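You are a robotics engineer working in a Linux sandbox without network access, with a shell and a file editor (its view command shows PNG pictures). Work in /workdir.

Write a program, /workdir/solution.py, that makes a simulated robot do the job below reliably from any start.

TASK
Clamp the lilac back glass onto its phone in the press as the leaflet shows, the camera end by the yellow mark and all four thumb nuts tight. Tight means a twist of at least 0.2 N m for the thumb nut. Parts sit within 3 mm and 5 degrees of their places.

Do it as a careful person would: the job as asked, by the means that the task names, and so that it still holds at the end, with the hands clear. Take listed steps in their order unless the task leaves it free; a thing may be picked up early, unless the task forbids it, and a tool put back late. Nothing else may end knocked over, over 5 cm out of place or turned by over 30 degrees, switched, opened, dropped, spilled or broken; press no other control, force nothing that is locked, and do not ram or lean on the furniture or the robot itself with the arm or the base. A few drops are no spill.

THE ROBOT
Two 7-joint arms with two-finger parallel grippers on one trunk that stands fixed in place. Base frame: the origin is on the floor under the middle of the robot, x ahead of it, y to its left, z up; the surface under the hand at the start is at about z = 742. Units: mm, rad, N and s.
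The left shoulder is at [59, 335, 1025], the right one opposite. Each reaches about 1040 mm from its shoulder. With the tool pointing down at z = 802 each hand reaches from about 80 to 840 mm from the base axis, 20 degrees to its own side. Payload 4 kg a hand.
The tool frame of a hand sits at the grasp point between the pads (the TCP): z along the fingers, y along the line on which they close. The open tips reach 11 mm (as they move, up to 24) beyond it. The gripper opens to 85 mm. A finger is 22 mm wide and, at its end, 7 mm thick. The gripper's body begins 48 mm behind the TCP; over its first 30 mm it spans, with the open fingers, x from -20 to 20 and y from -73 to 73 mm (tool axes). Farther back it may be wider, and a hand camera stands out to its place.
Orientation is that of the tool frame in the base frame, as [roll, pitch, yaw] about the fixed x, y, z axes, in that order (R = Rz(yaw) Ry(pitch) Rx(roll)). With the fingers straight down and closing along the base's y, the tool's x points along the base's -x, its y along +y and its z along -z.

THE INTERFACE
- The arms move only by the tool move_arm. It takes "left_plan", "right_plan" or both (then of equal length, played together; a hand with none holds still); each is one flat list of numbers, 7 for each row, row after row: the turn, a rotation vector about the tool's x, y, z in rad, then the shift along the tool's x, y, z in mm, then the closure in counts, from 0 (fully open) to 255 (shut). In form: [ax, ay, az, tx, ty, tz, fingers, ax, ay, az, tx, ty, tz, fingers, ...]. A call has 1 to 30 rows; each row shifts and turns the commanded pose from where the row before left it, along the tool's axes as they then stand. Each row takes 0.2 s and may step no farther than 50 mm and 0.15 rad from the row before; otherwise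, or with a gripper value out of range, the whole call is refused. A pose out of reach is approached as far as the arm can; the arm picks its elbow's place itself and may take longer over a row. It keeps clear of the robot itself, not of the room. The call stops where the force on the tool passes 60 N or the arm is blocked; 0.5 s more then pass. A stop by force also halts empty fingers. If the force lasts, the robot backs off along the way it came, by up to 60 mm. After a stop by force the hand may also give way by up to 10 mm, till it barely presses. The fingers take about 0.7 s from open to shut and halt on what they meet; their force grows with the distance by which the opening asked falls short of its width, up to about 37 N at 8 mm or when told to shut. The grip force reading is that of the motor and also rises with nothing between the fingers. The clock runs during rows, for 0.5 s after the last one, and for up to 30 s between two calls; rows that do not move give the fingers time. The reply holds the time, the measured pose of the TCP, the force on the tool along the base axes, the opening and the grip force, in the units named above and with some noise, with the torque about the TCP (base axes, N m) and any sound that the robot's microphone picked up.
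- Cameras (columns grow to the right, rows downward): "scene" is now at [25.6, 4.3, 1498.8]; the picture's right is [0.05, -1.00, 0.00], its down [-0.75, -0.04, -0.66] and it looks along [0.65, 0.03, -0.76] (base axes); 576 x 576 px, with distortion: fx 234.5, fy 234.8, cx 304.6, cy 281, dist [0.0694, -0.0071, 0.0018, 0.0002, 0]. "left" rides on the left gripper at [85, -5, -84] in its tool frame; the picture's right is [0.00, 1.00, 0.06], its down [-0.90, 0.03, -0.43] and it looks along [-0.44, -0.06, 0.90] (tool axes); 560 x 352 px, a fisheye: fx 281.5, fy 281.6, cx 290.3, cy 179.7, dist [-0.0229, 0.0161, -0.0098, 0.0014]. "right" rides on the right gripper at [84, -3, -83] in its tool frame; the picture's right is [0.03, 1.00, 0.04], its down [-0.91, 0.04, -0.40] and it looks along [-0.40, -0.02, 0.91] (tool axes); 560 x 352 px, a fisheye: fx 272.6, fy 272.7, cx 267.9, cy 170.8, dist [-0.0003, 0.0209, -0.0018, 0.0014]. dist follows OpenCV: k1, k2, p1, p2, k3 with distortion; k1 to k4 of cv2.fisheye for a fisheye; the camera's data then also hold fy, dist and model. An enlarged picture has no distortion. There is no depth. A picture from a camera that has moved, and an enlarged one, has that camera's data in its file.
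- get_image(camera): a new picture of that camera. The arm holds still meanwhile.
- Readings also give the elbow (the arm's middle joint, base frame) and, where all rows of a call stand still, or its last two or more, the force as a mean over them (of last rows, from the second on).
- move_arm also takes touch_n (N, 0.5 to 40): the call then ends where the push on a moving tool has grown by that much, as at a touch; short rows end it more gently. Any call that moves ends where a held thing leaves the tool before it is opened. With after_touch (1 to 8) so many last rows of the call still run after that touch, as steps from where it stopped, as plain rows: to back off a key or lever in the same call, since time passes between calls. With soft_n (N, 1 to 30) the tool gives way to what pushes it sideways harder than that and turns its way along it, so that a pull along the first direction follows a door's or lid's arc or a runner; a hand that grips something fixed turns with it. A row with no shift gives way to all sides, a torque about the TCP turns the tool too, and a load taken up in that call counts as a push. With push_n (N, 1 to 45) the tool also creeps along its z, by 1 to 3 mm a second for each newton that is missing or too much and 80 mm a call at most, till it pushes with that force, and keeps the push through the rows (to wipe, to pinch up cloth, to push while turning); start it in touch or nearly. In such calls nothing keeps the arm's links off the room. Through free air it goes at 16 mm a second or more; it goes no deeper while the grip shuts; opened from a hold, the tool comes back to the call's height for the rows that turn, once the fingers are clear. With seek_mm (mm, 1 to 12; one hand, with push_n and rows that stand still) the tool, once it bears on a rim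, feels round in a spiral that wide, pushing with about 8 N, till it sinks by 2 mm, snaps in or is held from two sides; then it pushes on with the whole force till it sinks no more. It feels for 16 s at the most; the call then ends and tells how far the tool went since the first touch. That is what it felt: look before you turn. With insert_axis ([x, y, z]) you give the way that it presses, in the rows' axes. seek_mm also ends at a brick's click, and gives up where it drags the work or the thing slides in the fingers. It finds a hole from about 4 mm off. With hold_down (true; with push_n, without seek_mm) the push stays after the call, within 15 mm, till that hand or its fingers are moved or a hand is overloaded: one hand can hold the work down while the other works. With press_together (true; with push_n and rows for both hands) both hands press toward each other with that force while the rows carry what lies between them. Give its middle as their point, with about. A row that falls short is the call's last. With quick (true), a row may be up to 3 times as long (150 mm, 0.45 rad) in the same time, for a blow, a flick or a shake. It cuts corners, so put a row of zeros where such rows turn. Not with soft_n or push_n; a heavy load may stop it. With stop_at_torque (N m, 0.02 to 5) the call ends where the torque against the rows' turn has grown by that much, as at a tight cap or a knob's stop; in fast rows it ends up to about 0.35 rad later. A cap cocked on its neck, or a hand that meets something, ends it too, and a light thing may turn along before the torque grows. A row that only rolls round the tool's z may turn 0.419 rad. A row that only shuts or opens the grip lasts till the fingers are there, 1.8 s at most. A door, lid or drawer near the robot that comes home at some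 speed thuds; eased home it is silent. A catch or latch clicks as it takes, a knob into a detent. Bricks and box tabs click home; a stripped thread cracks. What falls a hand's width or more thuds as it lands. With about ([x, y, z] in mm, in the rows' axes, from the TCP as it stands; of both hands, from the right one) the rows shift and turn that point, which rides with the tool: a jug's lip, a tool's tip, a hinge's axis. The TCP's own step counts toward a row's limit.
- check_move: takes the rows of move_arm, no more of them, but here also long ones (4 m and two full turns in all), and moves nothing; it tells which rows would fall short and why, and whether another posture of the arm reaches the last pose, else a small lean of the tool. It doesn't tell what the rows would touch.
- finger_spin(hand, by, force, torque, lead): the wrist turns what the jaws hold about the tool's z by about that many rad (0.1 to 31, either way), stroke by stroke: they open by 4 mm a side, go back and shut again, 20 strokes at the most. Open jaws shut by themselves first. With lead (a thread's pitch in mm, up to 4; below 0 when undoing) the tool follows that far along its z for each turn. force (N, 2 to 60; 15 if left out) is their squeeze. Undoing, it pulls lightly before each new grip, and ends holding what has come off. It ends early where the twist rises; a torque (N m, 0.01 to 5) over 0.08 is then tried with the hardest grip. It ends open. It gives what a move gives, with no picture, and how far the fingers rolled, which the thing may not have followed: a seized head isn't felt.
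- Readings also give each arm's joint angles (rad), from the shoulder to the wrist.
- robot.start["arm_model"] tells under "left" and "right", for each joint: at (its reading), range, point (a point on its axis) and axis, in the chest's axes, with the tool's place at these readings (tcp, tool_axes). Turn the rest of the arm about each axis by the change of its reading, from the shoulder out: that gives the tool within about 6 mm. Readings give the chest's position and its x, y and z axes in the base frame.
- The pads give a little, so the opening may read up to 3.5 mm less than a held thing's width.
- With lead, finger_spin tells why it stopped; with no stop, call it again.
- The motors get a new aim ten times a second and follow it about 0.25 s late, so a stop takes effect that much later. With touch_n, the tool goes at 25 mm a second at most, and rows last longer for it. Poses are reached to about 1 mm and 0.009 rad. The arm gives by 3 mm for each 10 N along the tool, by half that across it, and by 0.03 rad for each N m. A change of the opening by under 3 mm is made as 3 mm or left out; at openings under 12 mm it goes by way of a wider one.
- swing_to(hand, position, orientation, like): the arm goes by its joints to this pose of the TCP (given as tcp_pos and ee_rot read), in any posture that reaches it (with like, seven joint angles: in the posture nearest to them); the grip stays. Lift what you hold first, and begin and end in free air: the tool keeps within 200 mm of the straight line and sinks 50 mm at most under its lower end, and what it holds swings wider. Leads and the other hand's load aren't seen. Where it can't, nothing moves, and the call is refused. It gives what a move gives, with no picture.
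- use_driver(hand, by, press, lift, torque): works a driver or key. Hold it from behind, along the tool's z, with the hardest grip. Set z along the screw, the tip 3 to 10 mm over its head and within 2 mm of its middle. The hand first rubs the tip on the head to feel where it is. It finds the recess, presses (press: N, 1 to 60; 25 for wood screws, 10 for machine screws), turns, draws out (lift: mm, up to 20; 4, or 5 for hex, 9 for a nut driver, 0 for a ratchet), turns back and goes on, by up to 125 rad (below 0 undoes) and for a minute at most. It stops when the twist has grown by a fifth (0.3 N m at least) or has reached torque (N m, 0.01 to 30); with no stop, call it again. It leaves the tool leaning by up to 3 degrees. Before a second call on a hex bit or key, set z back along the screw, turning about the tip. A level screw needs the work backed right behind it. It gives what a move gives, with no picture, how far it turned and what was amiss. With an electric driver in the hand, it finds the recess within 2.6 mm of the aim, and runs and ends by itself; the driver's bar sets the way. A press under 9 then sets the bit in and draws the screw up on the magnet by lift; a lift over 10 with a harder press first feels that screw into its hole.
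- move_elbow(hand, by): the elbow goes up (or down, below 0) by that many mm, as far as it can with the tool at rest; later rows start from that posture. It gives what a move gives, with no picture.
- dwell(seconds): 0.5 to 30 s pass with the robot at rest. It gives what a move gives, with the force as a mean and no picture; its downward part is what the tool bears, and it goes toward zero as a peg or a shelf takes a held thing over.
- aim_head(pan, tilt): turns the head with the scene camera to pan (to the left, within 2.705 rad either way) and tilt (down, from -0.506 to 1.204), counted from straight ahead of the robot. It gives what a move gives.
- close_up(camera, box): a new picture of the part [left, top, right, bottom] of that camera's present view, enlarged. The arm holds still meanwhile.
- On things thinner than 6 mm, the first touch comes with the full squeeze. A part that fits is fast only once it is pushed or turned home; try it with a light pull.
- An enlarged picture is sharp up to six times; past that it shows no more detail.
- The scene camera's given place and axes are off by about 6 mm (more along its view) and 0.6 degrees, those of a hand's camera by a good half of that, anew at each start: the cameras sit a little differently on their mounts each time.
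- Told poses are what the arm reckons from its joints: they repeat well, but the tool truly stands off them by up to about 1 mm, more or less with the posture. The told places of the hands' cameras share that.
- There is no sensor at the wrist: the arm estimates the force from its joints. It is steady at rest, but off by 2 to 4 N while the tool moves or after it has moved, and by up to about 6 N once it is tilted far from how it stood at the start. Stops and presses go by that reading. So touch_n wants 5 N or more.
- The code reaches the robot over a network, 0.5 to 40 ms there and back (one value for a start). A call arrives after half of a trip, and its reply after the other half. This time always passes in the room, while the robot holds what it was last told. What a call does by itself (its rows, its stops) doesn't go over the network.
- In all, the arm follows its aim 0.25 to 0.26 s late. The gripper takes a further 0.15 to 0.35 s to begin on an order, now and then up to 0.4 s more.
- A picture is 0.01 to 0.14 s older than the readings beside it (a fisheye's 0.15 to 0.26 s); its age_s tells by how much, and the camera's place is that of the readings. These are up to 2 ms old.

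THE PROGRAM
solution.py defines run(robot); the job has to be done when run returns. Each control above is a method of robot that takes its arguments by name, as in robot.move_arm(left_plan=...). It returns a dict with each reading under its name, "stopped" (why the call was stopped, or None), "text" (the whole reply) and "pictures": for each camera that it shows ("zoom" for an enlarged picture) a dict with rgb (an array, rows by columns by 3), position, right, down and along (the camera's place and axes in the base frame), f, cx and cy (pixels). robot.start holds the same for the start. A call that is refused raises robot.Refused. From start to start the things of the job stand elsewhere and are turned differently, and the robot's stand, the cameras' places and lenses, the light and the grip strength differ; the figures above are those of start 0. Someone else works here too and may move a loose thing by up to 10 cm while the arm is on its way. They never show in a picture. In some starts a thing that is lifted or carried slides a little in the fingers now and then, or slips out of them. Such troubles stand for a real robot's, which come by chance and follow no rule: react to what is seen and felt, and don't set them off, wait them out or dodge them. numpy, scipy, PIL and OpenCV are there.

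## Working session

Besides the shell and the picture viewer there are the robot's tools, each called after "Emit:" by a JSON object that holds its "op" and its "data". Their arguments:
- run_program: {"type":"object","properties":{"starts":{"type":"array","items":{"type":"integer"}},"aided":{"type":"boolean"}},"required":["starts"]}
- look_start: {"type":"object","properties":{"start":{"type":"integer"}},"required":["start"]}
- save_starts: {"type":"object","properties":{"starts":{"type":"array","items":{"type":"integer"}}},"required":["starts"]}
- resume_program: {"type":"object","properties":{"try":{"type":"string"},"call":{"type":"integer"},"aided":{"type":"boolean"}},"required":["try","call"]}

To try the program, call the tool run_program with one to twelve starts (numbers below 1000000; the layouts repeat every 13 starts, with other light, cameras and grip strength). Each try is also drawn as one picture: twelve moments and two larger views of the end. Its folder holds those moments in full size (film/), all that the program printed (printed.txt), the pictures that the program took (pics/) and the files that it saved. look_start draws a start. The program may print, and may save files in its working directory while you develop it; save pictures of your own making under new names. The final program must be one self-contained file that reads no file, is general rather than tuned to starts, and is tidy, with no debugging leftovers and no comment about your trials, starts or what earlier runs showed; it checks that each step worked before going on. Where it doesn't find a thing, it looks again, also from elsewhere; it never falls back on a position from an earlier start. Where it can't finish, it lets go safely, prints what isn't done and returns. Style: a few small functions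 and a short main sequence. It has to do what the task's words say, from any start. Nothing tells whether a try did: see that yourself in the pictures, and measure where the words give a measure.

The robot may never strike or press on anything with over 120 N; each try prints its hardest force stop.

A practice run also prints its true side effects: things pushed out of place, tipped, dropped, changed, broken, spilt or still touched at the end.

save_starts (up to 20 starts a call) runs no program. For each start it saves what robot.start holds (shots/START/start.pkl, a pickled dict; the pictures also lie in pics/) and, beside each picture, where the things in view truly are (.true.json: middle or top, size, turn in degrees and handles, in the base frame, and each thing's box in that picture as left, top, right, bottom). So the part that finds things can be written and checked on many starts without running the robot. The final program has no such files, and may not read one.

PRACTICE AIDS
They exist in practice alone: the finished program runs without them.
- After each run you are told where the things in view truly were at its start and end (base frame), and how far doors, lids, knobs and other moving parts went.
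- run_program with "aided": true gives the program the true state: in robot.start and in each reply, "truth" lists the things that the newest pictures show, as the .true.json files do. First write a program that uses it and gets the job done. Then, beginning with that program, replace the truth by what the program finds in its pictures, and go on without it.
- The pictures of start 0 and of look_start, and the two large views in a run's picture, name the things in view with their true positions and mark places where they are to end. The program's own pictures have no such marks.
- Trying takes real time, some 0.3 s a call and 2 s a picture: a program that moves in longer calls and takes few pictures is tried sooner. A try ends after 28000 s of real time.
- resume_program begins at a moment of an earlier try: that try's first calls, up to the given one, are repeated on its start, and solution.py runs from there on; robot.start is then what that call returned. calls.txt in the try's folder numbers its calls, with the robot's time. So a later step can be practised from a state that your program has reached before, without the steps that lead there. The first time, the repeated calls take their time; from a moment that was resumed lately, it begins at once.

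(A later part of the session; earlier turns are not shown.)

```bash
cd /workdir/dev; cat p3_*.py p4_*.py
```

```text
# ---------------------------------------------------------------- seeing

WIDE = (5, 3.5, 2.5, 1.5, 1, 0.7, 0.7)      # reaches for fitting a part that may be well off its guess
SURE = 0.85                                 # the agreement from which a fit leaves no doubt


def sample(image, pixels):
    pixels = pixels.astype(np.float32)
    return cv2.remap(image, pixels[..., 0], pixels[..., 1], cv2.INTER_LINEAR, borderMode=cv2.BORDER_REPLICATE)


def body(kind, pose, grow=0.0):
    """A part as a box: the pose of its middle and its half sizes."""
    return pose @ shift(z=kind.size[2] / 2), np.array(kind.size) / 2 + grow


def footprint(kind, pose):
    """Points all over the underside of a part."""
    x, y = np.meshgrid(*[np.linspace(-size / 2, size / 2, size // 14 + 2) for size in kind.size[:2]])
    return apply(pose, np.c_[x.ravel(), y.ravel(), np.zeros(x.size)])


def camera_pose(picture):
    pose = shift(*picture["position"])
    pose[:3, :3] = np.transpose([picture[axis] for axis in ("right", "down", "along")])
    return pose


class View:
    """A picture without distortion, with its camera's corrected pose and the boxes that block its sight."""

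    def __init__(self, picture, correction, boxes):
        self.rgb = np.asarray(picture["rgb"], np.float32)
        self.pose = camera_pose(picture) @ correction
        self.eye, self.f, self.centre = self.pose[:3, 3], picture["f"], np.array([picture["cx"], picture["cy"]])
        self.boxes = boxes

    def project(self, points):
        local = (points - self.eye) @ self.pose[:3, :3]
        return local[..., :2] / np.maximum(local[..., 2:], 1) * self.f + self.centre

    def sees(self, points, boxes=()):
        pixels = self.project(points)
        seen = ((pixels > 4) & (pixels < np.array(self.rgb.shape[1::-1]) - 5)).all(axis=-1)
        for pose, half in (*self.boxes, *boxes):
            eye = apply(inv(pose), self.eye)
            ray = apply(inv(pose), points) - eye + 1e-9
            near, far = (-half - eye) / ray, (half - eye) / ray
            enter, leave = np.minimum(near, far).max(axis=-1), np.maximum(near, far).min(axis=-1)
            seen &= (enter > leave) | (enter > 1) | (leave < 0)
        return seen


def visible_edges(kind, pose, view):
    """The edges in sight. Where a wall shows, its foot is the outline, and its top counts if well apart."""
    edges = kind.edges
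    tops, feet = apply(pose, edges[:, :3]), edges.copy()
    feet[:, 2] -= edges[:, 6]
    shows = (edges[:, 6] > 0) & (np.sum((edges[:, 3:6] @ pose[:3, :3].T) * (view.eye - tops), axis=1) > 0)
    pixels, normals, _ = edge_pixels(edges, pose, view)
    clear = np.abs(np.sum((view.project(apply(pose, feet[:, :3])) - pixels) * normals, axis=1)) > 5
    feet[:, 7] = 0
    edges = np.vstack([edges[~shows | clear], feet[shows]])
    weights = np.r_[np.where(shows, 0.6, 1.0)[~shows | clear], np.full(shows.sum(), 0.3)]
    seen = view.sees(apply(pose, edges[:, :3]), [(pose @ middle, half) for middle, half in kind.cover])
    return edges[seen], weights[seen]


def onward(edges):
    """The points a little farther along the edges."""
    return edges[:, :3] + edges[:, [4, 3, 5]] * [-0.1, 0.1, 0.1]


def edge_pixels(edges, pose, view):
    """The pixels of edge points, the normals there, and the pixels per mm."""
    points = apply(pose, edges[:, :3])
    pixels = view.project(points)
    along = view.project(apply(pose, onward(edges))) - pixels
    normals = along[:, ::-1] * [-1, 1] / (norm(along, axis=1, keepdims=True) + 1e-9)
    return pixels, normals, view.f / np.maximum((points - view.eye) @ view.pose[:3, 2], 1)


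def match_edges(kind, pose, view, reach):
    """Looks up to reach mm across each edge for a step in colour. Gives the edges, the pixels of the
    steps, their normals in mm per pixel, and weights that are 0 where there is no step."""
    edges, weights = visible_edges(kind, pose, view)
    if not len(edges):
        return edges, np.zeros((0, 2)), np.zeros((0, 2)), weights
    pixels, normals, scale = edge_pixels(edges, pose, view)
    span = np.maximum(reach * scale, 1.5)[:, None]
    offsets = np.arange(-np.ceil(span.max()) - 2, np.ceil(span.max()) + 2.1, 0.5)
    line = pixels[:, None] + offsets[:, None] * normals[:, None]
    aside = normals[:, None, ::-1] * [-1, 1]
    profile = sum(sample(view.rgb, line + k * aside) for k in (-0.8, 0, 0.8)) / 3
    slope = (profile[:, :-4] + profile[:, 1:-3] - profile[:, 3:-1] - profile[:, 4:]) / 3
    grey = slope.mean(axis=2)
    step = np.hypot(grey, 1.5 * norm(slope - grey[..., None], axis=2)) * (grey * edges[:, 7:] >= 0)
    before, here, after, offsets = step[:, :-2], step[:, 1:-1], step[:, 2:], offsets[3:-3]
    peaks = (here >= before) & (here > after) & (np.abs(offsets) <= span) & (here > 3)
    score = peaks * np.sqrt(here) * np.exp(-(offsets / span) ** 2)
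    best = np.arange(len(edges)), score.argmax(axis=1)
    fine = (before - after)[best] / np.minimum((before - 2 * here + after)[best], -1e-6) / 4
    found = pixels + (offsets[best[1]] + np.clip(fine, -0.25, 0.25))[:, None] * normals
    return edges, found, normals / scale[:, None], weights * peaks[best] * np.minimum(here[best] / 12, 1)


def misses(match, pose, view):
    """How far each edge lies from the step that was found for it, in mm."""
    edges, found, normals, _ = match
    return np.sum((view.project(apply(pose, edges[:, :3])) - found) * normals, axis=1)


def agreement(kind, pose, view):
    """The share of the edges in sight that the picture shows where this pose has them."""
    match, weights = match_edges(kind, pose, view, 1.0), visible_edges(kind, pose, view)[1]
    hits = (match[3] > 0) & (np.abs(misses(match, pose, view)) < np.maximum(0.4, 0.8 * norm(match[2], axis=1)))
    return weights[hits].sum() / max(weights.sum(), 0.15 * len(kind.edges))


def refine(kind, guess, view, spread, reaches=(2.5, 1.5, 1.0, 0.7, 0.7)):
    """The pose that fits the picture best, and how well it does. spread tells how far it is expected
    to be off the guess, in mm along the part's axes and in degrees about them."""
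    off = np.zeros(6)
    for reach in reaches:
        match, start = match_edges(kind, guess @ nudge(off * spread), view, reach), off
        error, *others = [misses(match, guess @ nudge((start + probe) * spread), view)
                          for probe in np.eye(7, 6, -1) * 1e-3]
        slopes = (np.transpose(others) - error[:, None]) / 1e-3
        for _ in range(8):
            left = error + slopes @ (off - start)
            weighted = slopes.T * match[3] / (1 + (left / (0.6 * reach)) ** 2) ** 2 / 0.25 ** 2
            off = off - np.linalg.solve(weighted @ slopes + np.eye(6), weighted @ left + off)
    pose = guess @ nudge(off * spread)
    return pose, agreement(kind, pose, view)


def best_fit(kind, guess, view, spread, reaches):
    """As refine. Where only part of a flat thing's outline fits, it is also tried a little farther along its length."""
    fits = [refine(kind, guess, view, spread, reaches)]
    if kind in FLAT and 0.5 < fits[0][1] < SURE:
        fits += [refine(kind, fits[0][0] @ shift(x), view, spread, reaches) for x in (-9, 9)]
    return max(fits, key=lambda fit: fit[1])


def in_sight(kind, pose, view):
    return view.sees(apply(pose, kind.edges[:, :3])).mean() > (0.7 if kind.large else 0.9)


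def colour_fits(kind, pose, view):
    ring = apply(pose, kind.patch[:, :3])
    ring = ring[view.sees(ring)]
    if not len(ring):
        return False
    hue, saturation, value = cv2.cvtColor(sample(view.rgb, view.project(ring)[None]), cv2.COLOR_RGB2HSV)[0].T
    low, high = np.reshape(kind.colour, (3, 2)).T
    seen = np.c_[(hue - low[0]) % 360 + low[0], saturation, value / np.median(view.rgb[::8, ::8].max(axis=2))]
    return np.mean(((seen >= low) & (seen <= high)).all(axis=1)) > 0.5


def line_field(view, grid, cell):
    """The picture's edges over a level grid of points, as complex numbers of twice their direction."""
    blur = max(0.6, 0.5 * cell * view.f / norm(view.eye - grid.mean(axis=(0, 1))))
    flat = sample(cv2.GaussianBlur(view.rgb, (0, 0), blur), view.project(grid))
    flat = 2 * flat - flat.mean(axis=2, keepdims=True)
    slope = cv2.Sobel(flat, cv2.CV_32F, 1, 0) + 1j * cv2.Sobel(flat, cv2.CV_32F, 0, 1)
    return -(slope ** 2).sum(axis=2) / ((np.abs(slope) ** 2).sum(axis=2) + 70 ** 2) * view.sees(grid)


def search(kind, view, place, radius, tips):
    """Scores and poses, at the height of place and within radius of it, where the picture has the
    outline and colour of the part when it is tipped in one of these ways. The likeliest come first."""
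    top = np.array([0, 0, kind.size[2] * (0.75 if kind.toppled else 1)])
    edges, ray = kind.edges[kind.toppled | (np.abs(kind.edges[:, 2] - top[2]) < 3)], place + top - view.eye
    cell, arm = np.clip(kind.size[0] / 50, 0.7, 2.5), np.hypot(*kind.size[:2]) / 2
    extent = int((radius + arm) / cell)
    rows, columns = np.mgrid[-extent:extent + 1, -extent:extent + 1] * cell
    grid = np.stack([columns, rows, 0 * rows], axis=-1) + place
    lines = line_field(view, grid + top, cell)
    turns = [turn(z=yaw) @ tip for tip in tips for yaw in np.arange(0, kind.period or 1, np.degrees(1.5 * cell / arm))]
    best, choice = np.zeros(rows.shape, np.float32), np.zeros(rows.shape, int)
    for index, pose in enumerate(turns):
        points = apply(pose, [edges[:, :3], onward(edges)]) - top
        at, ahead = (points - points[..., 2:] * ray / ray[2]) @ [1, 1j, 0] / cell
        half = int(np.abs(at).max()) + 1
        stencil = np.zeros((2 * half + 1, 2 * half + 1), np.complex64)
        np.add.at(stencil, (np.rint(at.imag).astype(int) + half, np.rint(at.real).astype(int) + half),
                  np.exp(2j * np.angle(ahead - at)) / len(edges))
        score = sum(cv2.filter2D(part(lines).astype(np.float32), -1, part(stencil).copy(),
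                                 borderType=cv2.BORDER_CONSTANT) for part in (np.real, np.imag))
        choice[score > best] = index
        best = np.maximum(best, score)
    peaks = (best == cv2.dilate(best, np.ones((9, 9)))) & (best > 0.3) & (np.hypot(rows, columns) <= radius)
    guesses = [(best[at], shift(*grid[at]) @ turns[choice[at]]) for at in zip(*np.nonzero(peaks))]
    return [guess for guess in ranked(guesses)[:40] if colour_fits(kind, guess[1], view)][:3 if kind.large else 8]


def ranked(scored):
    return sorted(scored, key=lambda entry: -entry[0])


def candidates(kind, view, places, radius, depth, slant):
    """The fits that are good enough, each as its score and the thing. A nut whose bore shows is not
    upright, and a lying stop counts for less, since a standing one has much the same outline."""
    tips = [turn()]
    if slant and not kind.period:
        tips += [turn(z=yaw) @ turn(y=35) for yaw in range(0, 360, 45)]
    elif slant and max(kind.size) > 30:
        tips += [turn(x=25), turn(x=-25), turn(y=18), turn(y=-18)]
    spread = (8, 8, depth, slant, slant, 5 * bool(kind.period))
    reaches = (6, 5, 4) * bool(slant and kind.large) + (4, 2.5, 1.5, 1, 0.7)
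    for _, guess in ranked(guess for place in places for guess in search(kind, view, place, radius, tips))[:60]:
        pose, score = best_fit(kind, guess, view, spread, reaches)
        upturned = kind is NUT and colour_fits(UPTURNED_NUT, pose, view)
        if score > (0.76 if kind in FLAT or depth < 1 else 0.6) and lean(pose) < (70 if kind in FLAT else 50) and not upturned:
            yield score - 0.12 * (kind is LYING_STOP), Thing(kind, pose)


def detect(kinds, view, place, radius, depth, offsets=((0, 0, 0),), slant=0):
    """All things of these kinds, the nearest to place first. They are sought within radius of these
    offsets from place, and may lie about depth off that height and lean by about slant."""
    places, found = place[:3] + np.array(offsets), []
    for _, thing in ranked(fit for kind in kinds for fit in candidates(kind, view, places, radius, depth, slant)):
        if all(apart(thing.pose, other.pose) > 0.8 * kinds[0].size[1] for other in found):
            found.append(thing)
    return sorted(found, key=lambda thing: apart(thing.pose, shift(*place[:3])))


def find_stud(view, top):
    """Where the top of a stud is, within 3.5 mm of the guess: the place at which its flat end, its
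    shoulder and its two flanks stand out most."""
    flank = np.cross([0, 0, 1], view.eye - top)
    flanks = [[*(3 * side * flank / norm(flank) - [0, 0, drop]), *(side * flank / norm(flank)), 0, 0]
              for side in (1, -1) for drop in np.linspace(1, 5, 8)]
    pixels, normals, scale = edge_pixels(np.vstack([disc(4.1, 0), disc(4.1, 0), disc(6, -1), flanks]), shift(*top), view)
    places = top + np.mgrid[-3.5:3.6:0.1, -3.5:3.6:0.1, :1].reshape(3, -1).T
    at = pixels + (view.project(places) - view.project(top))[:, None]
    smooth, across = cv2.GaussianBlur(view.rgb, (0, 0), 1), 0.15 * scale[:, None] * normals
    steps = norm(sample(smooth, at + across) - sample(smooth, at - across), axis=2)
    return places[np.argmax((steps / (steps + 20)).sum(axis=1))]


# ---------------------------------------------------------------- a hand

SHOULDER, ARM_SPAN, WRIST_TO_TCP = np.array([59.0, 335.0, 1025.0]), 731, 309.5
FINGER_WIDTH, FULL_OPENING = 22, 85.3
HOVER = 70      # how far above a grasp the hand stops to look
SHORT, LOST = "out of reach", "left the tool"


def tip_depth(opening):
    """How far the fingertips, which swing on links, reach beyond the TCP."""
    return np.sqrt(57.5 ** 2 - (opening / 2 - 5.5) ** 2) - 33


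def tips_at(place, yaw, opening, tilt=0.0):
    """The tool pose that has the lowest edge of the fingertips at the height of place."""
    corner = FINGER_WIDTH / 2 * abs(np.sin(np.radians(tilt)))
    return shift(z=corner) @ tool_pose(place, yaw, tilt) @ shift(z=-tip_depth(opening))


def follow(paths, **options):
    """Runs one or both hands through their poses, a row each. Gives why it was stopped, or None."""
    for first in range(0, max(map(len, paths.values())), 30):
        plans = {}
        for hand, poses in paths.items():
            batch = [hand.aim] + poses[first:first + 30]
            steps, hand.aim = [inv(a) @ b for a, b in zip(batch, batch[1:])], batch[-1]
            plans[f"{hand.side}_plan"] = [float(x) for step in steps
                                          for x in (*np.radians(rotvec(step)), *step[:3, 3], hand.closure)]
        reply = hand.robot.move_arm(**plans, **options)
        stopped = reply["stopped"] or (SHORT if SHORT in reply["text"] else None)
        for hand in paths:
            hand.read(reply)
            if stopped or "push_n" in options:
                hand.aim = hand.pose
        if stopped:
            return LOST if LOST in stopped else stopped
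    return None


class Hand:
    """One arm with its gripper and camera. pose is where the tool is, aim where it is told to be, and
    load the thing that it holds, in the tool's frame."""

    def __init__(self, robot, side):
        self.robot, self.side = robot, side
        self.sign = 1 if side == "left" else -1
        self.shoulder = SHOULDER * [1, self.sign, 1]
        self.read(robot.start)
        self.aim, self.closure, self.load, self.table = self.pose, 0, None, None
        lens = robot.start["pictures"][side]
        self.lens = lens["f"], np.array([lens["cx"], lens["cy"]]), np.array(lens["rgb"].shape[1::-1])
        self.mount, self.correction = inv(self.pose) @ camera_pose(lens), np.eye(4)

    def read(self, reply):
        self.pose = shift(*reply[f"{self.side}_tcp_pos"])
        self.pose[:3, :3] = Rotation.from_euler("xyz", reply[f"{self.side}_ee_rot"]).as_matrix()
        self.opening, self.force = reply[f"{self.side}_grip_width"], norm(reply[f"{self.side}_force"])
        self.wrist = -self.sign * np.degrees(reply[f"{self.side}_joint angles"][6])
        return reply

    def outward(self, place):
        return bearing(place[:2] - self.shoulder[:2])

    def roll(self, pose):
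        """About how far the wrist is rolled from the middle of its range at this pose, in degrees."""
        return wrap(yaw_of(pose) - self.outward(pose[:, 3]))

    def reaches(self, pose):
        return 250 < norm(apply(pose, [0, 0, -WRIST_TO_TCP]) - self.shoulder) < ARM_SPAN and abs(self.roll(pose)) < 160

    def approaches(self, pose):
        return self.reaches(shift(4) @ pose) and self.reaches(shift(4) @ pose @ shift(z=-HOVER))

    def path(self, goals, step, rows=0):
        """Poses along straight lines through the goals, turning the way round that the wrist allows."""
        poses, roll = [self.aim], self.wrist + wrap(self.roll(self.aim) - self.wrist)
        for goal in goals:
            start = poses[-1]
            spin = wrap(yaw_of(goal) - yaw_of(start))
            roll += spin + self.outward(start[:, 3]) - self.outward(goal[:, 3])
            if abs(roll) > 180 and abs(spin) > 10:
                spin, roll = spin + wrap(roll) - roll, wrap(roll)
            slant = inv(upright(start[:, 3], yaw_of(start))) @ start
            swing = rotvec(inv(upright(goal[:, 3], yaw_of(goal)) @ slant) @ goal)
            way = goal[:3, 3] - start[:3, 3]
            count = int(np.ceil(max(rows, norm(way) / step, (abs(spin) + norm(swing)) / 8.4) - 1e-6))
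            poses += [upright(start[:3, 3] + way * s, yaw_of(start) + spin * s) @ slant @ turn(*swing * s)
                      for s in np.arange(1, count + 1) / max(count, 1)]
        return poses[1:] or [goals[-1]]

    def move(self, *goals, step=45.0, rest=0, **options):
        for _ in range(5):
            stopped = follow({self: self.path(goals, step) + [goals[-1]] * rest}, **options)
            if stopped != LOST:
                return stopped
            if self.load:
                break
            goals = goals[np.argmin([norm((goal - self.pose)[:, 3]) for goal in goals]):]
        raise Retry("it slipped out of the fingers")

    def go(self, *goals, step=45.0):
        """Moves through free air, and makes up for what the arm ends off the last goal."""
        for _ in range(3):
            if self.move(*goals, step=step, rest=2) not in (None, SHORT) or self.force > 10:
                raise Retry(f"the {self.side} hand met something on its way")
            goals, self.aim = goals[-1:], goals[-1]
            off = np.r_[self.pose[:3, 3] - self.aim[:3, 3], rotvec(self.pose @ inv(self.aim))]
            drift = off - np.clip(off, *np.outer([-1, 1], [0.5] * 3 + [0.3] * 3))
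            drift += np.clip(drift, -0.25, 0.25)
            self.aim = shift(*self.aim[:3, 3]) @ nudge(drift) @ shift(*-self.aim[:3, 3]) @ self.aim
            if not 0.5 < np.abs(drift).max() < 20:
                break
        if np.abs(drift).max() > 3:
            self.aim = self.pose
            raise Retry(f"the {self.side} arm falls short")

    def lifted(self, pose, floor):
        """The pose raised till the fingertips and the load are no lower than floor."""
        lowest = footprint(self.load.kind, pose @ self.load.pose)[:, 2].min() if self.load else np.inf
        return shift(z=max(0.0, floor - min(lowest, pose[2, 3] - tip_depth(11)))) @ pose

    def travel(self, goal, floor, step=45.0):
        """Goes up, across and down."""
        self.go(self.lifted(self.aim, floor), self.lifted(goal, floor), goal, step=step)

    def open(self, opening):
        closure = int(np.clip(round((FULL_OPENING - opening) * 3), 0, 255))
        if closure != self.closure:
            self.closure = closure
            follow({self: [self.aim]})

    def blocked(self):
        """Whether something keeps the fingers apart."""
        return self.opening > FULL_OPENING - self.closure / 3 + 3

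    def holds(self, load):
        return self.blocked() and abs(self.opening + 0.7 - load.width) < 3.5

    def spin(self, by, **how):
        """Turns what is between the fingers, and lets go of it."""
        reply = self.read(self.robot.finger_spin(hand=self.side, by=by, **how))
        self.aim, self.closure = self.pose, round((FULL_OPENING - self.opening) * 3)
        return reply

    def park(self):
        home = tool_pose((480, 400 * self.sign, 990), -15 * self.sign)
        if norm(self.aim[:3, 3] - home[:3, 3]) > 20:
            self.move(shift(z=max(0.0, 900 - self.aim[2, 3])) @ self.aim, home)

    def boxes(self):
        """The gripper as boxes: the fingers, their links and the palm."""
        half, tip = self.opening / 2, tip_depth(self.opening)
        blocks = [((0, side * (half + out), tip - back), size) for side in (1, -1)
                  for out, back, size in ((6, 19, (12, 7, 20)), (12, 62, (17, 19, 26)))]
        return [(self.pose @ shift(*at), np.array(size)) for at, size in blocks + [((0, 0, -70), (20, 73, 24))]]

    def look(self, place, radius, boxes=()):
        """An enlarged picture of the ball of this radius about place."""
        f, centre, size = self.lens
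        ray = apply(inv(self.pose @ self.mount @ self.correction), place[:3])
        middle = centre + f * np.arctan2(norm(ray[:2]), ray[2]) * ray[:2] / (norm(ray[:2]) + 1e-9)
        half = np.clip(f * np.arctan2(radius, norm(ray)), size[0] / 12, size / 2)
        middle = np.clip(middle, half, size - half)
        reply = self.robot.close_up(camera=self.side, box=[int(x) for x in (*(middle - half), *(middle + half))])
        return View(reply["pictures"]["zoom"], self.correction, self.boxes() + list(boxes))

    def viewpoint(self, place, distance, yaw=None):
        """A tool pose from which the camera sees place clear of the fingers, leaning no more than it must."""
        yaw = self.outward(place) if yaw is None else yaw
        for tilt in range(0, 65, 5):
            pose = tool_pose(place, yaw, tilt) @ shift(*-apply(self.mount @ turn(x=10), [0, 0, distance]))
            if self.reaches(shift(15) @ pose):
                break
        return pose
```

```bash
cd /workdir/dev; cat p5_*.py p8_*.py
```

```text
# ---------------------------------------------------------------- the job

TABLE_GUESS, TABLE_FRONT = 742, 330
WORK_ZONE = np.array([[470, -70], [470, 70]])   # both arms reach the whole press here with the fingers straight down
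LOOKOUTS = [(740, 290), (740, 60), (740, -170), (520, -170), (520, 200), (740, -330), (820, -50), (820, 180)]
BENCH = np.array([[290, -420], [930, 480]])


@dataclass
class Job:
    robot: object
    hands: list
    busy: Hand                                      # the hand at work
    edge: float = 0.0                               # where the table's front edge has been felt
    press: np.ndarray = None                        # where the press base is
    home: np.ndarray = None                         # where it stood at first
    mishap: np.ndarray = None                       # where the last attempt at this step failed
    loose: list = field(default_factory=list)       # things on the bench
    fitted: list = field(default_factory=list)      # things in the press, in its frame
    rack: list = field(default_factory=list)        # poses at which things were taken from the rack
    failed: list = field(default_factory=list)      # tool poses that have been tried in vain at this step

    def floor(self):
        """The height above which the way is free."""
        return (TABLE_GUESS + 30 if self.press is None else self.press[2, 3]) + (92 if self.closed() else 76)

    def mat(self):
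        return self.press[2, 3] + MAT

    def on_bench(self, pose):
        return pose[2, 3] < self.mat() + 5 and pose[0, 3] > self.edge - FINGER_WIDTH / 2

    def on_rack(self, pose):
        return pose[2, 3] > self.mat() + RACK_HEIGHT / 2 and apart(pose, self.press) > 170

    def on_press(self, pose):
        return (np.abs(apply(inv(self.press), pose[:3, 3]))[:2] < np.array(PRESS.size[:2]) / 2).all()

    def level(self, pose):
        """The height of the table or mat, the rack or the closed press, whichever is nearest."""
        levels = np.array([MAT * (pose[0, 3] > self.home[0, 3] - 100), MAT + RACK_HEIGHT, PLATE_TOP]) + self.press[2, 3]
        return levels[np.argmin(np.abs(levels - pose[2, 3]))]

    def closed(self):
        return any(thing.kind is PLATE for thing in self.fitted)

    def face(self):
        """What shows of the press from above: the base or the plate, under the things that sit on it."""
        kind, pose = (PLATE, dict(STEPS)[PLATE]) if self.closed() else (PRESS, np.eye(4))
        return Thing(replace(kind, cover=self.stack(inv(pose), pose[2, 3])), pose)

    def stack(self, press, above=0.0):
        """The things in a press at this pose that sit above this height in it, as boxes."""
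        return [body(thing.kind, press @ thing.pose, 0.5) for thing in self.fitted if thing.pose[2, 3] > above]

    def is_fitted(self, seen):
        return any(thing.kind.name == seen.kind.name and norm((self.press @ thing.pose - seen.pose)[:, 3]) < 12
                   for thing in self.fitted)

    def note(self, seen):
        self.loose = [thing for thing in self.loose if thing.kind.name != seen.kind.name
                      or apart(thing.pose, seen.pose) > 0.8 * family(seen.kind)[0].size[1]] + [seen]

    def use(self, hand):
        for other in self.hands:
            if other is not hand:
                other.park()
        if hand.table:
            self.press[2, 3] = hand.table
        self.busy = hand
        return hand

    def nearest_hand(self, place):
        return min(self.hands, key=lambda hand: norm(hand.shoulder[:2] - place[:2]))


def look_at(job, hand, place, distance, radius, yaw=None):
    job.use(hand).travel(hand.viewpoint(place, distance, yaw), job.floor())
    hand.open(FULL_OPENING)
    return hand.look(place, radius)


def rises(*heights):
    return [(0, 0, height) for height in heights]


def track_press(job, view):
    """Corrects the pose of the press by its outline. Tells whether it is still about there."""
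    face = job.face()
    pose, score = refine(face.kind, job.press @ face.pose, view, (3, 3, 0, 0, 0, 1), WIDE[1:])
    if score > 0.4:
        job.press = pose @ inv(face.pose)
    return score > 0.4


def find_press(job):
    face = job.face()
    for x, y in [(700, 20) if job.press is None else job.press[:2, 3]] + LOOKOUTS:
        hand = job.nearest_hand(np.array([x, y]))
        place = np.array([x, y, (hand.table or TABLE_GUESS) + face.pose[2, 3]])
        view = look_at(job, hand, place, 380, 240)
        found = detect([face.kind], view, place, 230, *((1,) if hand.table else (14, rises(0, -14, 14))))
        if found:
            pose = found[0].pose @ inv(face.pose)
            flipped = bool(job.fitted) and pose[:3, 0] @ job.press[:3, 0] < 0
            job.press = upright((*pose[:2, 3], hand.table or pose[2, 3]), yaw_of(pose) + 180 * flipped)
        if found or (hand.table and track_press(job, view)):
            return
    raise GiveUp("the press is nowhere to be seen")


def touch_bed(job, hand):
    """Feels for the bed of the empty press with the fingertips and gives the height of the press."""
    pose = tips_at(apply(job.press, [0, 0, BED]), -90 * hand.sign, 20)
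    hand.open(20)
    hand.travel(shift(z=25) @ pose, job.floor())
    for _ in range(6):
        hand.move(shift(z=-25) @ pose, step=4, touch_n=6)
        touched = hand.pose[2, 3]
        hand.move(shift(z=-1.5) @ hand.aim)
        if touched - hand.pose[2, 3] < 0.6:
            height = job.press[2, 3] + hand.pose[2, 3] - pose[2, 3]
            hand.move(shift(z=80) @ pose)
            return height
    raise GiveUp("the bed of the press can't be felt")


def calibrate(job, hand):
    """Corrects the pose of the hand's camera, so that the press is seen at one place from all sides,
    and at the height at which the fingers feel it."""
    sights = []
    for yaw in (0, 90, -90, -170):
        view = look_at(job, hand, apply(job.press, [0, 0, BED]), 220, 125, yaw * hand.sign)
        for press in detect([PRESS], view, job.press[:3, 3], 30, 12)[:1]:
            pose = refine(PRESS, press.pose, view, (3, 3, 3, 1, 1, 1), (1.5, 1, 0.7, 0.7))[0]
            sights.append((view.pose @ inv(hand.correction), inv(view.pose) @ pose))
            job.press = upright(pose[:, 3], yaw_of(pose))
    if len(sights) < 3:
        raise Retry("the press base isn't where it was")
    job.press[2, 3] = touch_bed(job, hand)

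    def errors(x):
        press = job.press @ upright((x[6], x[7], 0), x[8])
        offs = [inv(press) @ told @ nudge(x) @ seen for told, seen in sights]
        return np.concatenate([np.r_[off[:3, 3] / 0.4, rotvec(off) / 0.12] for off in offs]
                              + [x[:6] / [3, 3, 8, 0.3, 0.3, 0.3]])

    best = least_squares(errors, np.zeros(9))
    if np.abs(best.fun).max() > 8:
        raise Retry("the views of the press base disagree")
    hand.correction, hand.table = nudge(best.x), job.press[2, 3]
    job.press = job.press @ upright((*best.x[6:8], 0), best.x[8])


def squared(press):
    """The frame of the press, turned so that x runs across it and away from the robot."""
    return upright(press[:, 3], wrap(yaw_of(press) + 90, 180))


def together(job, moves, rows, opening):
    """Sets the opening of both hands, and then displaces them at once, each by its move."""
    goals = {hand: move @ hand.aim for hand, move in zip(job.hands, moves)}
    for hand in job.hands:
        hand.open(opening)
    for _ in range(3):
        if follow({hand: hand.path([goal], np.inf, rows) for hand, goal in goals.items()}) != LOST:
            return
    raise Retry("the hands are stopped again and again")


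def haul(job, holds, free, firm, goal, lift=0.0):
    """Takes the press from its ends with both hands and moves it to goal, raised by lift. holds are
    the tool poses in its squared frame, and free and firm the openings of the fingers."""
    def aside(press, by):
        return [shift(*squared(press)[:3, 1] * by * hand.sign) for hand in job.hands]

    for hand in sorted(job.hands, key=lambda hand: apart(hand.aim, job.press)):
        beside = squared(job.press) @ shift(y=25 * hand.sign) @ holds[hand]
        hand.travel(shift(z=50) @ beside, job.floor())
        hand.open(free)
        if hand.move(beside, step=5, touch_n=9):
            raise Retry("the fingers met something beside the press")
    together(job, aside(job.press, -25), 8, free)
    for move, rows in ((shift(z=lift), 7), (goal @ inv(job.press), 30), (shift(z=-lift), 7)):
        together(job, [move, move], rows, firm)
    together(job, aside(goal, 25), 8, free)
    together(job, [shift(-30, 0, 85)] * 2, 3, free)
    job.press = goal.copy()
    find_press(job)
    if apart(job.press, goal) > 25:
        raise Retry("the press didn't follow the hands")


def set_up(job):
    """Finds the press, draws it within easy reach of both arms by its near studs and calibrates their cameras on it."""
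    find_press(job)
    job.home = job.press if job.home is None else job.home
    way, (along, across) = np.clip(job.press[:2, 3], *WORK_ZONE) - job.press[:2, 3], STUDS[0]
    if norm(way) > 25 and not job.closed():
        holds = {hand: tips_at((-across, along * hand.sign, BED + 21), 90 * hand.sign, 6, -8) for hand in job.hands}
        haul(job, holds, 26, 0, shift(*way) @ job.press)
    for hand in sorted(job.hands, key=lambda hand: apart(hand.aim, job.press)):
        if not hand.table:
            calibrate(job, hand)


def put_press_back(job):
    """Hooks the corners of the fingertips under both ends of the plate, and lifts the closed press
    over the mat's edge to where it stood. It ends no more askew than the arms can reach."""
    holds = {hand: tips_at((0, (PLATE.size[0] / 2 - 8) * hand.sign, BED - 5.5), -90 * hand.sign, 60, 40) for hand in job.hands}
    spin = np.clip(yaw_of(squared(job.home)), -12, 12) - yaw_of(squared(job.press))
    haul(job, holds, 60, 60, upright((*job.home[:2, 3], job.mat()), yaw_of(job.press) + spin), lift=26)


def survey(job, *lookouts):
    """Notes the loose things that lie round each lookout, and forgets those that have gone from there."""
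    for x, y in lookouts:
        place = np.array([x, y, job.mat()])
        view = look_at(job, job.nearest_hand(place), place, 400, 215)
        view.boxes += [body(PRESS, job.press, 1)] + job.stack(job.press)
        job.loose = [thing for thing in job.loose if thing.kind.toppled or not in_sight(thing.kind, thing.pose, view)]
        for kind in dict(STEPS[len(job.fitted):]):
            for thing in detect([kind], view, place, 300, *((3, rises(0, RACK_HEIGHT)) if kind in FLAT else (1,))):
                if in_sight(kind, thing.pose, view) and (np.clip(thing.pose[:2, 3], *BENCH) == thing.pose[:2, 3]).all():
                    job.note(thing)


def hunt(job, kind, place):
    """Looks round place for parts of this kind that have toppled, or lie askew or on other things."""
    place = np.array([*place[:2], job.mat()])
    view = look_at(job, job.nearest_hand(place), place, 300, 165)
    offsets = list(product((-80, 0, 80), (-80, 0, 80), (0, 15, 30, 45, 60)))
    for thing in detect(family(kind), view, place, 57, 8, offsets, slant=10):
        if thing.pose[2, 3] > job.mat() - 14 and not job.is_fitted(thing):
            job.note(thing)


# ---------------------------------------------------------------- the sequence

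def free_hand(job):
    """Brings the busy hand up and leaves it empty."""
    hand = job.busy
    if hand.load and hand.blocked():
        set_down(job, hand)
    hand.load = None
    hand.open(hand.opening + 10 * hand.blocked())
    hand.move(hand.lifted(hand.aim, job.floor()), step=15)


def attempt(job, name, step, *details):
    """Does a step. After a mishap it frees the hand, finds the press anew and tries again."""
    job.mishap, job.failed = None, []
    for _ in range(10):
        try:
            if job.mishap is not None:
                free_hand(job)
                set_up(job)
            return step(job, *details)
        except (Retry, job.robot.Refused) as mishap:
            print(f"{name}: {mishap}")
            job.mishap = job.busy.pose[:2, 3]
    raise GiveUp(f"{name} failed again and again")


def steps():
    yield "setting up the press", set_up
    yield "finding the parts", survey, *LOOKOUTS[:3]
    for kind, seat in STEPS:
        yield f"fitting the {kind.name}", install, kind, seat
        if kind is NUT:
            yield "running the nut down", start_nut
    yield "tightening the nuts", tighten
    yield "putting the press back", put_press_back


def run(robot):
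    hands = [Hand(robot, "left"), Hand(robot, "right")]
    job, todo = Job(robot, hands, busy=hands[0]), list(steps())
    try:
        while todo:
            attempt(job, *todo[0])
            del todo[0]
        print("Done: the back glass is clamped on its phone, and all four nuts are tight.")
    except GiveUp as reason:
        print(f"Stopped, as {reason}. Not done: {', '.join(step[0] for step in todo)}.")
    for leave in (partial(free_hand, job), hands[0].park, hands[1].park):
        with suppress(Retry, robot.Refused):
            leave()
```

```bash
cd /workdir/dev; cat p6_*.py
```

```text
# ---------------------------------------------------------------- finding a way

def nearness(job, points, without=None):
    """For each thing that stands about and each point: their level distance, and how far the point
    lies beneath the thing's top."""
    things = [thing for thing in job.loose if thing is not without] + [Thing(PRESS, job.press)]
    things += [Thing(thing.kind, job.press @ thing.pose) for thing in job.fitted]
    boxes = [body(thing.kind, thing.pose) for thing in things] + [body(GLASS, shift(z=-7) @ pose) for pose in job.rack]
    boxes += [(thing.pose, (KNOB_WIDTH / 2, KNOB_WIDTH / 2, KNOB_TOP)) for thing in things if thing.kind is PLATE]
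    boxes += [(job.press @ shift(*at), (3, 3, STUD_TOP if at in STUDS else 32)) for at in STUDS + SIDE_PINS + END_PINS]
    table = shift(job.edge + 900, 0, job.press[2, 3] - 2.5), (900, 900, 0)
    poses, halves = map(np.array, zip(*boxes, table))
    local = (points - poses[:, None, :3, 3]) @ poses[:, :3, :3]
    return norm(np.maximum(np.abs(local) - halves[:, None], 0)[..., :2], axis=2), halves[:, 2:] - local[..., 2]


def room(job, points, without=None):
    """The least level distance of these points from anything that stands higher than they do."""
    gaps, depths = nearness(job, points, without)
    return gaps[depths >= 0].min(initial=99)


def route(job, hand, goal, radius, free):
    """Poses on the way to goal on which a disc of this radius passes over the least that stands higher
    than free. Each is at the height of what has to be cleared there."""
    ends = np.array([hand.aim[:2, 3], goal[:2, 3]])
    low, high = ends.min(axis=0) - 180, ends.max(axis=0) + 180
    cells = np.vstack([ends, np.mgrid[low[0]:high[0]:15, low[1]:high[1]:15].reshape(2, -1).T])
    stretch = norm(cells - hand.shoulder[:2], axis=1)
    cells = cells[stretch <= max(*stretch[:2], ARM_SPAN - 20)]
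    gaps, depths = nearness(job, np.c_[cells, np.full(len(cells), free)])
    rise, tree = np.max(depths * (gaps < radius), axis=0, initial=0), KDTree(cells)
    costs = tree.sparse_distance_matrix(tree, 34).multiply(1 + rise / 8 + 10 * (cells[:, 0] < TABLE_FRONT + 50))
    following, way = dijkstra(costs.tocsr(), indices=1, return_predecessors=True)[1], [0]
    while way[-1] != 1:
        way.append(following[way[-1]])
    turning = [hand.aim] + hand.path([goal], 8)
    turning = [turning[round(index)] for index in np.linspace(0, len(turning) - 1, len(way))]
    places = np.c_[cells[way], free + maximum_filter1d(rise[way], 3)]
    return [shift(*place - pose[:3, 3]) @ pose for place, pose in zip(places, turning)]


def carry(job, hand, goal):
    """Carries the load low over the bench, and round tall things rather than over them."""
    way = route(job, hand, goal, np.hypot(*hand.load.kind.size[:2]) / 2 + 32, job.mat() + 17)
    hand.go(hand.lifted(hand.aim, way[0][2, 3] + 10), *[hand.lifted(pose, pose[2, 3] + 10) for pose in way[1:]], goal, step=36)


def fingers(pose, opening):
    """Points round the two fingers, a little above their tips."""
    return apply(pose, [(x, side * (opening / 2 + out), tip_depth(opening) - 1)
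                        for x in (-11, 0, 11) for side in (1, -1) for out in (-2, 7)])


def bulk(pose, opening):
    """Points on the links of the fingers, on the palm and on the camera."""
    return apply(pose, [(x, side * y, z) for side in (1, -1) for x, y, z in (
        (-17, opening / 2 + 25, -18), (17, opening / 2 + 25, -18), (-20, 65, -48), (20, 65, -48), (85, 18, -66))])


# ---------------------------------------------------------------- picking up

LEAN_LIMIT = 25                                 # how far the tool may lean while it puts a part in
PINCHES = (0, -12, 12, -28, -40, 36)            # where along its length a flat part may be taken
BETWEEN_PINS = (-30.5, 15.5)                    # where the fingers then pass between the side pins


def tried(job, pose):
    return sum(apart(pose, other) < 18 and abs(wrap(yaw_of(pose) - yaw_of(other), 180)) < 25 for other in job.failed)


def easiest(hand, load, pose):
    """Of the poses in which the held part looks the same as in this one, the easiest on the wrist."""
    period = load.kind.period or 1
    return pose @ turn(z=-period * round(hand.roll(pose @ inv(load.pose)) / period))


def serves(job, hand, load, seat):
    """Whether a part that is held like this can go into its seat."""
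    end = easiest(hand, load, job.press @ seat) @ inv(load.pose)
    awkward = load.kind.toppled or load.crosswise or not BETWEEN_PINS[0] < inv(load.pose)[0, 3] < BETWEEN_PINS[1]
    return not awkward and lean(end) < LEAN_LIMIT and hand.reaches(shift(z=HOVER) @ end)


def grasps(job, thing, pose, seat):
    """The ways to take a thing that lies at this pose, each as its cost, the hand and the tool pose."""
    kind = thing.kind
    yaws = (90, 270) if kind is PLATE else range(0, 360, 180 if kind in FLAT else 90 if kind.period else 15)
    tilts = [0] if kind in FLAT else range(-20 * kind.toppled, 50, 4)
    tips = TIPS.get(kind, 0.5) + 2.2 * (kind in FLAT and job.on_press(pose))
    for hand, yaw, along in product(job.hands, yaws, PINCHES if kind in FLAT else (0,)):
        load = Load(kind, turn(z=yaw))
        tilted = ((tilt, pose @ tips_at((along, 0, tips), yaw, load.width, tilt)) for tilt in tilts)
        tilt, grasp = next(((tilt, grasp) for tilt, grasp in tilted
                            if hand.approaches(grasp) and room(job, bulk(grasp, load.wide), thing) > 2), (0, None))
        if grasp is None or (kind is GLASS and any(job.on_bench(pose @ shift(along, y)) for y in (-29, 29))):
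            continue
        load.pose, gap = inv(grasp) @ pose, room(job, fingers(grasp, load.wide), thing)
        rolls = hand.roll(grasp), hand.roll(easiest(hand, load, job.press @ seat) @ inv(load.pose))
        cost = np.abs(rolls).max() + 0.2 * np.ptp(rolls) + 15 * max(0, 14 - gap) + 12 * (tilt - tilts[0]) + 3 * abs(along)
        direct = serves(job, hand, load, seat)
        cost += (not direct) * (150 + norm(hand.shoulder - pose[:3, 3]) / 2) + 400 * (kind.toppled and not load.rolls)
        stranded = kind is GLASS and job.on_bench(pose) and not direct
        if kind not in FLAT or (gap > 1 and not tried(job, grasp) and not stranded):
            yield cost + 400 * (gap < 1) + 300 * tried(job, grasp), hand, grasp


def seen_again(job, thing, view):
    """What lies about where a loose thing was. One that lies level is taken to be at the height of what bears it."""
    if thing.kind.large and lean(thing.pose) > 1:
        pose, score = best_fit(thing.kind, thing.pose, view, (4, 4, 4, 3, 3, 3), WIDE)
        if score > SURE - 0.05 and lean(pose) > 1:
            return [Thing(thing.kind, pose)]
    return (detect(family(thing.kind), view, np.r_[thing.pose[:2, 3], job.level(thing.pose)], 25, 0.1)
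            or detect(family(thing.kind), view, thing.pose[:3, 3], 25, 6, slant=10))


def confirm(job, hand, thing, pose):
    """Looks at a loose thing again from just above a tool pose. Gives that pose corrected."""
    job.use(hand).travel(pose @ shift(z=-HOVER), job.floor())
    hand.open(FULL_OPENING)
    found = seen_again(job, thing, hand.look(thing.pose[:, 3], max(thing.kind.size) / 2 + 30))
    job.loose.remove(thing)
    if not found or job.is_fitted(found[0]):
        survey(job, thing.pose[:2, 3])
        raise Replan
    spin = yaw_of(thing.pose) - yaw_of(found[0].pose)
    before, thing.pose = thing.pose, found[0].pose @ turn(z=spin - wrap(spin, 180) * bool(thing.kind.period))
    if found[0].kind is not thing.kind or norm(rotvec(inv(before) @ thing.pose)) > 15:
        job.note(found[0])
        raise Replan
    return thing.pose @ inv(before) @ pose


def grip(job, hand, thing, grasp):
    """Brings the fingers down beside the thing, takes it and lifts it."""
    load = Load(thing.kind, inv(grasp) @ thing.pose)
    hand.open(load.wide)
    job.failed.append(grasp)
    hand.go(grasp @ shift(z=-(30 if load.kind is PLATE or load.kind.toppled else 20)))
    if hand.move(grasp, step=5, touch_n=9) and hand.pose[2, 3] > grasp[2, 3] + 3:
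        raise Retry("the fingers met something beside it")
    held = inv(hand.pose) @ thing.pose
    hand.open(load.width - 9)
    if not hand.holds(load):
        raise Retry("it isn't between the fingers")
    job.failed.pop()
    hand.load = Load(load.kind, shift(y=-held[1, 3]) @ held)
    if load.kind in FLAT and job.on_rack(thing.pose) and lean(thing.pose) < 1:
        job.rack.append(thing.pose)
    hand.move(shift(z=4) @ hand.aim, shift(z=4) @ hand.aim @ shift(z=-22), step=13)


def laid_on(thing, pose, opening):
    """The tool pose raised or lowered till the fingertips just touch the top of a flat part."""
    lowest = apply(inv(thing.pose), fingers(pose, opening))[:, 2].min()
    return shift(z=(thing.kind.size[2] + 0.8 - lowest) / thing.pose[2, 2]) @ pose


def dragged(thing, heading):
    """Whether a flat part is slid from on top, as the glass and a leaning part going downhill are, or from behind."""
    return thing.kind is GLASS or (lean(thing.pose) > 12 and abs(wrap(heading - bearing(thing.pose[:3, 2]))) < 60)


def pusher(job, thing, heading):
    """The hand, tool pose and opening for sliding a flat part toward heading."""
    hand, on_top = job.nearest_hand(thing.pose[:, 3]), dragged(thing, heading)
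    side = 90 if on_top else 90 * round((heading + 180 - yaw_of(thing.pose)) / 90)
    edge, depth = thing.kind.size[:2] if side % 180 else thing.kind.size[1::-1]
    back, behind = apply(thing.pose @ turn(z=side), [(depth / 2 + out, 0, 0.8) for out in (0, 17)])
    place, opening = apply(thing.pose, (0, 0, 18)) if on_top else np.r_[behind[:2], back[2]], 0.35 * edge
    yaw = hand.outward(place) + wrap(yaw_of(thing.pose) + side - hand.outward(place), 180)
    tilted = (tips_at(place, yaw, opening, tilt) for tilt in range(0, 55, 3))
    starts = (laid_on(thing, pose, opening) if on_top else pose for pose in tilted)
    return hand, next(filter(hand.approaches, starts), None), opening


def lanes(job, thing, seat):
    """The ways to slide a flat part till it can be taken, each as its cost and the shift."""
    rails = [bearing((pose - thing.pose)[:, 3]) for pose in job.rack[:1] if job.on_rack(thing.pose)]
    flat = thing.pose if lean(thing.pose) < 3 else upright((*thing.pose[:2, 3], job.mat()), yaw_of(thing.pose))
    for heading in rails or range(0, 360, 15):
        hand, start, opening = pusher(job, thing, heading)
        if start is None:
            continue
        cost = 3 * abs(wrap(heading - yaw_of(thing.pose), 90)) + 300 * tried(job, start)
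        cost += 100 * max(0, 3 - room(job, fingers(start, opening), thing)) - 400 * dragged(thing, heading)
        grips = [np.inf] * 2
        for distance in range(10, 260, 10):
            way = apply(turn(z=heading), (distance, 0, 0))
            pose = shift(*way) @ flat
            cost += 5 + 8 * max(0, 6 - room(job, footprint(thing.kind, pose), thing))
            grips.append(min((option[0] for option in grasps(job, thing, pose, seat)), default=np.inf))
            if pose[0, 3] > TABLE_FRONT + 40:
                yield cost + min(max(grips[-3:]), 1e4 - distance * 10), way


def slide(job, thing, seat):
    """Slides a flat part over what it lies on, and looks where it has got to."""
    _, way = min(lanes(job, thing, seat), key=lambda lane: lane[0], default=(0, None))
    if way is None:
        raise Retry("it lies out of reach")
    hand, start, opening = pusher(job, thing, bearing(way))
    start = confirm(job, hand, thing, start)
    job.failed.append(start)
    hand.open(opening)
    hand.go(start @ shift(z=-15))
    if dragged(thing, bearing(way)):
        hand.move(start, step=3)
        hand.move(start, start, shift(*way) @ start, step=5, push_n=6)
    elif not hand.move(start, step=3, touch_n=8) or hand.pose[2, 3] < start[2, 3] + 2:
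        hand.move(shift(*way) @ hand.aim, step=5, touch_n=15)
        hand.move(shift(*-4 * way / norm(way)) @ hand.aim)
    hand.move(hand.aim @ shift(z=-HOVER))
    survey(job, thing.pose[:2, 3] + way[:2])


def feel_edge(job, y):
    """How far ahead the table's front edge is. The nearer arm would have to fold too far for that."""
    hand = job.nearest_hand(np.array([0, -y]))
    probe = tips_at((TABLE_FRONT - 70, y, hand.table - 8), 0, FULL_OPENING)
    job.use(hand).travel(shift(z=25) @ probe, job.floor())
    hand.open(FULL_OPENING)
    if hand.move(probe, step=5, touch_n=8) or not hand.move(shift(140) @ probe, step=4, touch_n=7):
        raise Retry("the table's edge can't be felt")
    edge = hand.pose[0, 3] + FINGER_WIDTH / 2
    hand.move(shift(-15) @ hand.aim)
    return edge


def drag(job, glass, goal, opening, along=0):
    """Sets the fingertips on the glass, this far from its middle, and drags it to goal."""
    hand = job.nearest_hand(glass.pose[:, 3])
    press = min((tips_at((along, 0, 1), yaw, opening) for yaw in (90, -90)),
                key=lambda pose: max(abs(hand.roll(at @ pose)) for at in (glass.pose, goal)))
    start = confirm(job, hand, glass, glass.pose @ press)
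    start = laid_on(glass, tool_pose(start[:, 3], yaw_of(start)), opening)
    hand.open(opening)
    hand.go(shift(z=15) @ start)
    hand.move(shift(z=-5) @ start, step=3, touch_n=6)
    short = apart(start, goal) < 50
    way = [goal @ press] if short else route(job, hand, goal @ press, 66, job.mat())
    hand.move(hand.aim, rest=2, push_n=8)
    hand.move(*[shift(z=hand.aim[2, 3] - pose[2, 3]) @ pose for pose in way], step=3 if short else 8, rest=2, push_n=8)
    hand.move(shift(z=30) @ hand.aim, step=10)


def drag_to_edge(job, glass):
    """Drags the glass toward the table's front edge, camera end last. Once it is lined up there, it
    goes part way over, so that the fingers can get beneath it."""
    x, y = glass.pose[:2, 3]
    goal = shift(TABLE_FRONT + 95, job.press[1, 3] + 200 * job.nearest_hand(glass.pose[:, 3]).sign)
    if x < goal[0, 3] + 30 and abs(y - goal[1, 3]) < 30 and abs(yaw_of(glass.pose)) < 5:
        job.edge = feel_edge(job, y)
        drag(job, glass, shift(job.edge + 11, y), 18, along=16)
    else:
        drag(job, glass, goal, FULL_OPENING)
    survey(job, goal[:2, 3])


def nearly_seated(job, thing, seat):
    off = inv(job.press @ seat) @ thing.pose
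    return abs(off[0, 3]) < 45 and abs(off[1, 3]) < 20 and abs(yaw_of(off)) < 25 and lean(off) < 10


def rests(job, hand):
    """The tool poses in which the load could be put down. A toppled part gets a quarter roll on the
    open table, and the glass goes back on the rack."""
    load, places = hand.load, list(product(range(440, 700, 20), range(-280, 281, 20), [job.mat()]))
    if load.kind.toppled:
        places = list(product((410, 445, 480), [job.press[1, 3] / 2 + 265 * hand.sign], [job.mat()]))
    if load.rolls:
        return [tips_at(place, -90 * hand.sign, load.width, 65) for place in places]
    spots = job.rack * (load.kind is GLASS) + [upright(place, yaw_of(job.press)) for place in places]
    return [easiest(hand, load, spot @ turn(z=flip)) @ inv(load.pose) for spot in spots for flip in (0, 180)]


def set_down(job, hand):
    """Puts what the hand holds on a free place within easy reach."""
    load = hand.load

    def cost(pose):
        bare = load.kind is GLASS and job.on_bench(pose @ load.pose)
        return (1e4 * (not hand.approaches(pose)) + 1e3 * (bare + tried(job, pose)) + apart(pose, job.press)
                + abs(hand.roll(pose)) / 4 - 20 * min(30, room(job, footprint(load.kind, pose @ load.pose))))

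    rest, plumb = min(rests(job, hand), key=cost), shift(z=20) @ tool_pose(hand.aim[:, 3], yaw_of(hand.aim))
    job.failed.append(rest)
    if load.kind.toppled and hand.reaches(plumb):
        hand.go(plumb)
    carry(job, hand, tool_pose(rest[:3, 3] + [0, 0, 50], yaw_of(rest)) if load.rolls else shift(z=15) @ rest)
    hand.go(shift(z=30 if load.rolls else 15) @ rest)
    hand.move(shift(z=-3) @ rest, step=3, touch_n=8)
    hand.open(load.wide)
    hand.load = None
    job.failed.pop()
    hand.move(shift(z=50) @ hand.aim if load.rolls else hand.aim @ shift(z=-HOVER), step=20)
    pose = rest @ load.pose
    standing = upright((*body(load.kind, pose)[0][:2, 3], job.mat()), yaw_of(rest) + 90)
    job.loose.append(Thing(family(load.kind)[0], standing) if load.rolls else Thing(load.kind, pose))


def find(job, kind):
    """The loose parts of this kind, or those of them that lie on the press. If none is known, the
    whole bench is searched for one."""
    places = sorted(product(range(420, 900, 200), range(-300, 500, 200)), key=lambda at: norm(at - job.busy.pose[:2, 3]))
    looks = [partial(survey, job, at) for at in LOOKOUTS] + [partial(hunt, job, kind, at) for at in places]
    while True:
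        things = [thing for thing in job.loose if thing.kind in family(kind)]
        if things:
            return [thing for thing in things if job.on_press(thing.pose)] or things
        if not looks:
            raise GiveUp(f"no {kind.name} is to be seen")
        looks.pop(0)()


def pick(job, kind, seat):
    """Picks up a part of this kind so that it can go into its seat, if need be after moving it, and gives
    the hand. Glass that lies on the phone can't be pinched; it is slid into its seat, and no hand is given."""
    for _ in range(8):
        things = find(job, kind)
        options = [(*option, thing) for thing in things for option in grasps(job, thing, thing.pose, seat)]
        with suppress(Replan):
            if kind is GLASS and nearly_seated(job, things[0], seat):
                way = (job.press - things[0].pose)[:2, 3]
                drag(job, things[0], shift(*2.4 * way / (norm(way) + 0.2)) @ job.press @ seat, 36)
                return None
            if options:
                _, hand, grasp, thing = min(options, key=lambda option: option[0])
                grip(job, hand, thing, confirm(job, hand, thing, grasp))
                if serves(job, hand, hand.load, seat):
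                    return hand
                set_down(job, hand)
            elif kind is GLASS and not job.on_rack(things[0].pose):
                drag_to_edge(job, things[0])
            else:
                slide(job, things[0], seat)
    raise Retry("it can't be taken as it lies")
```

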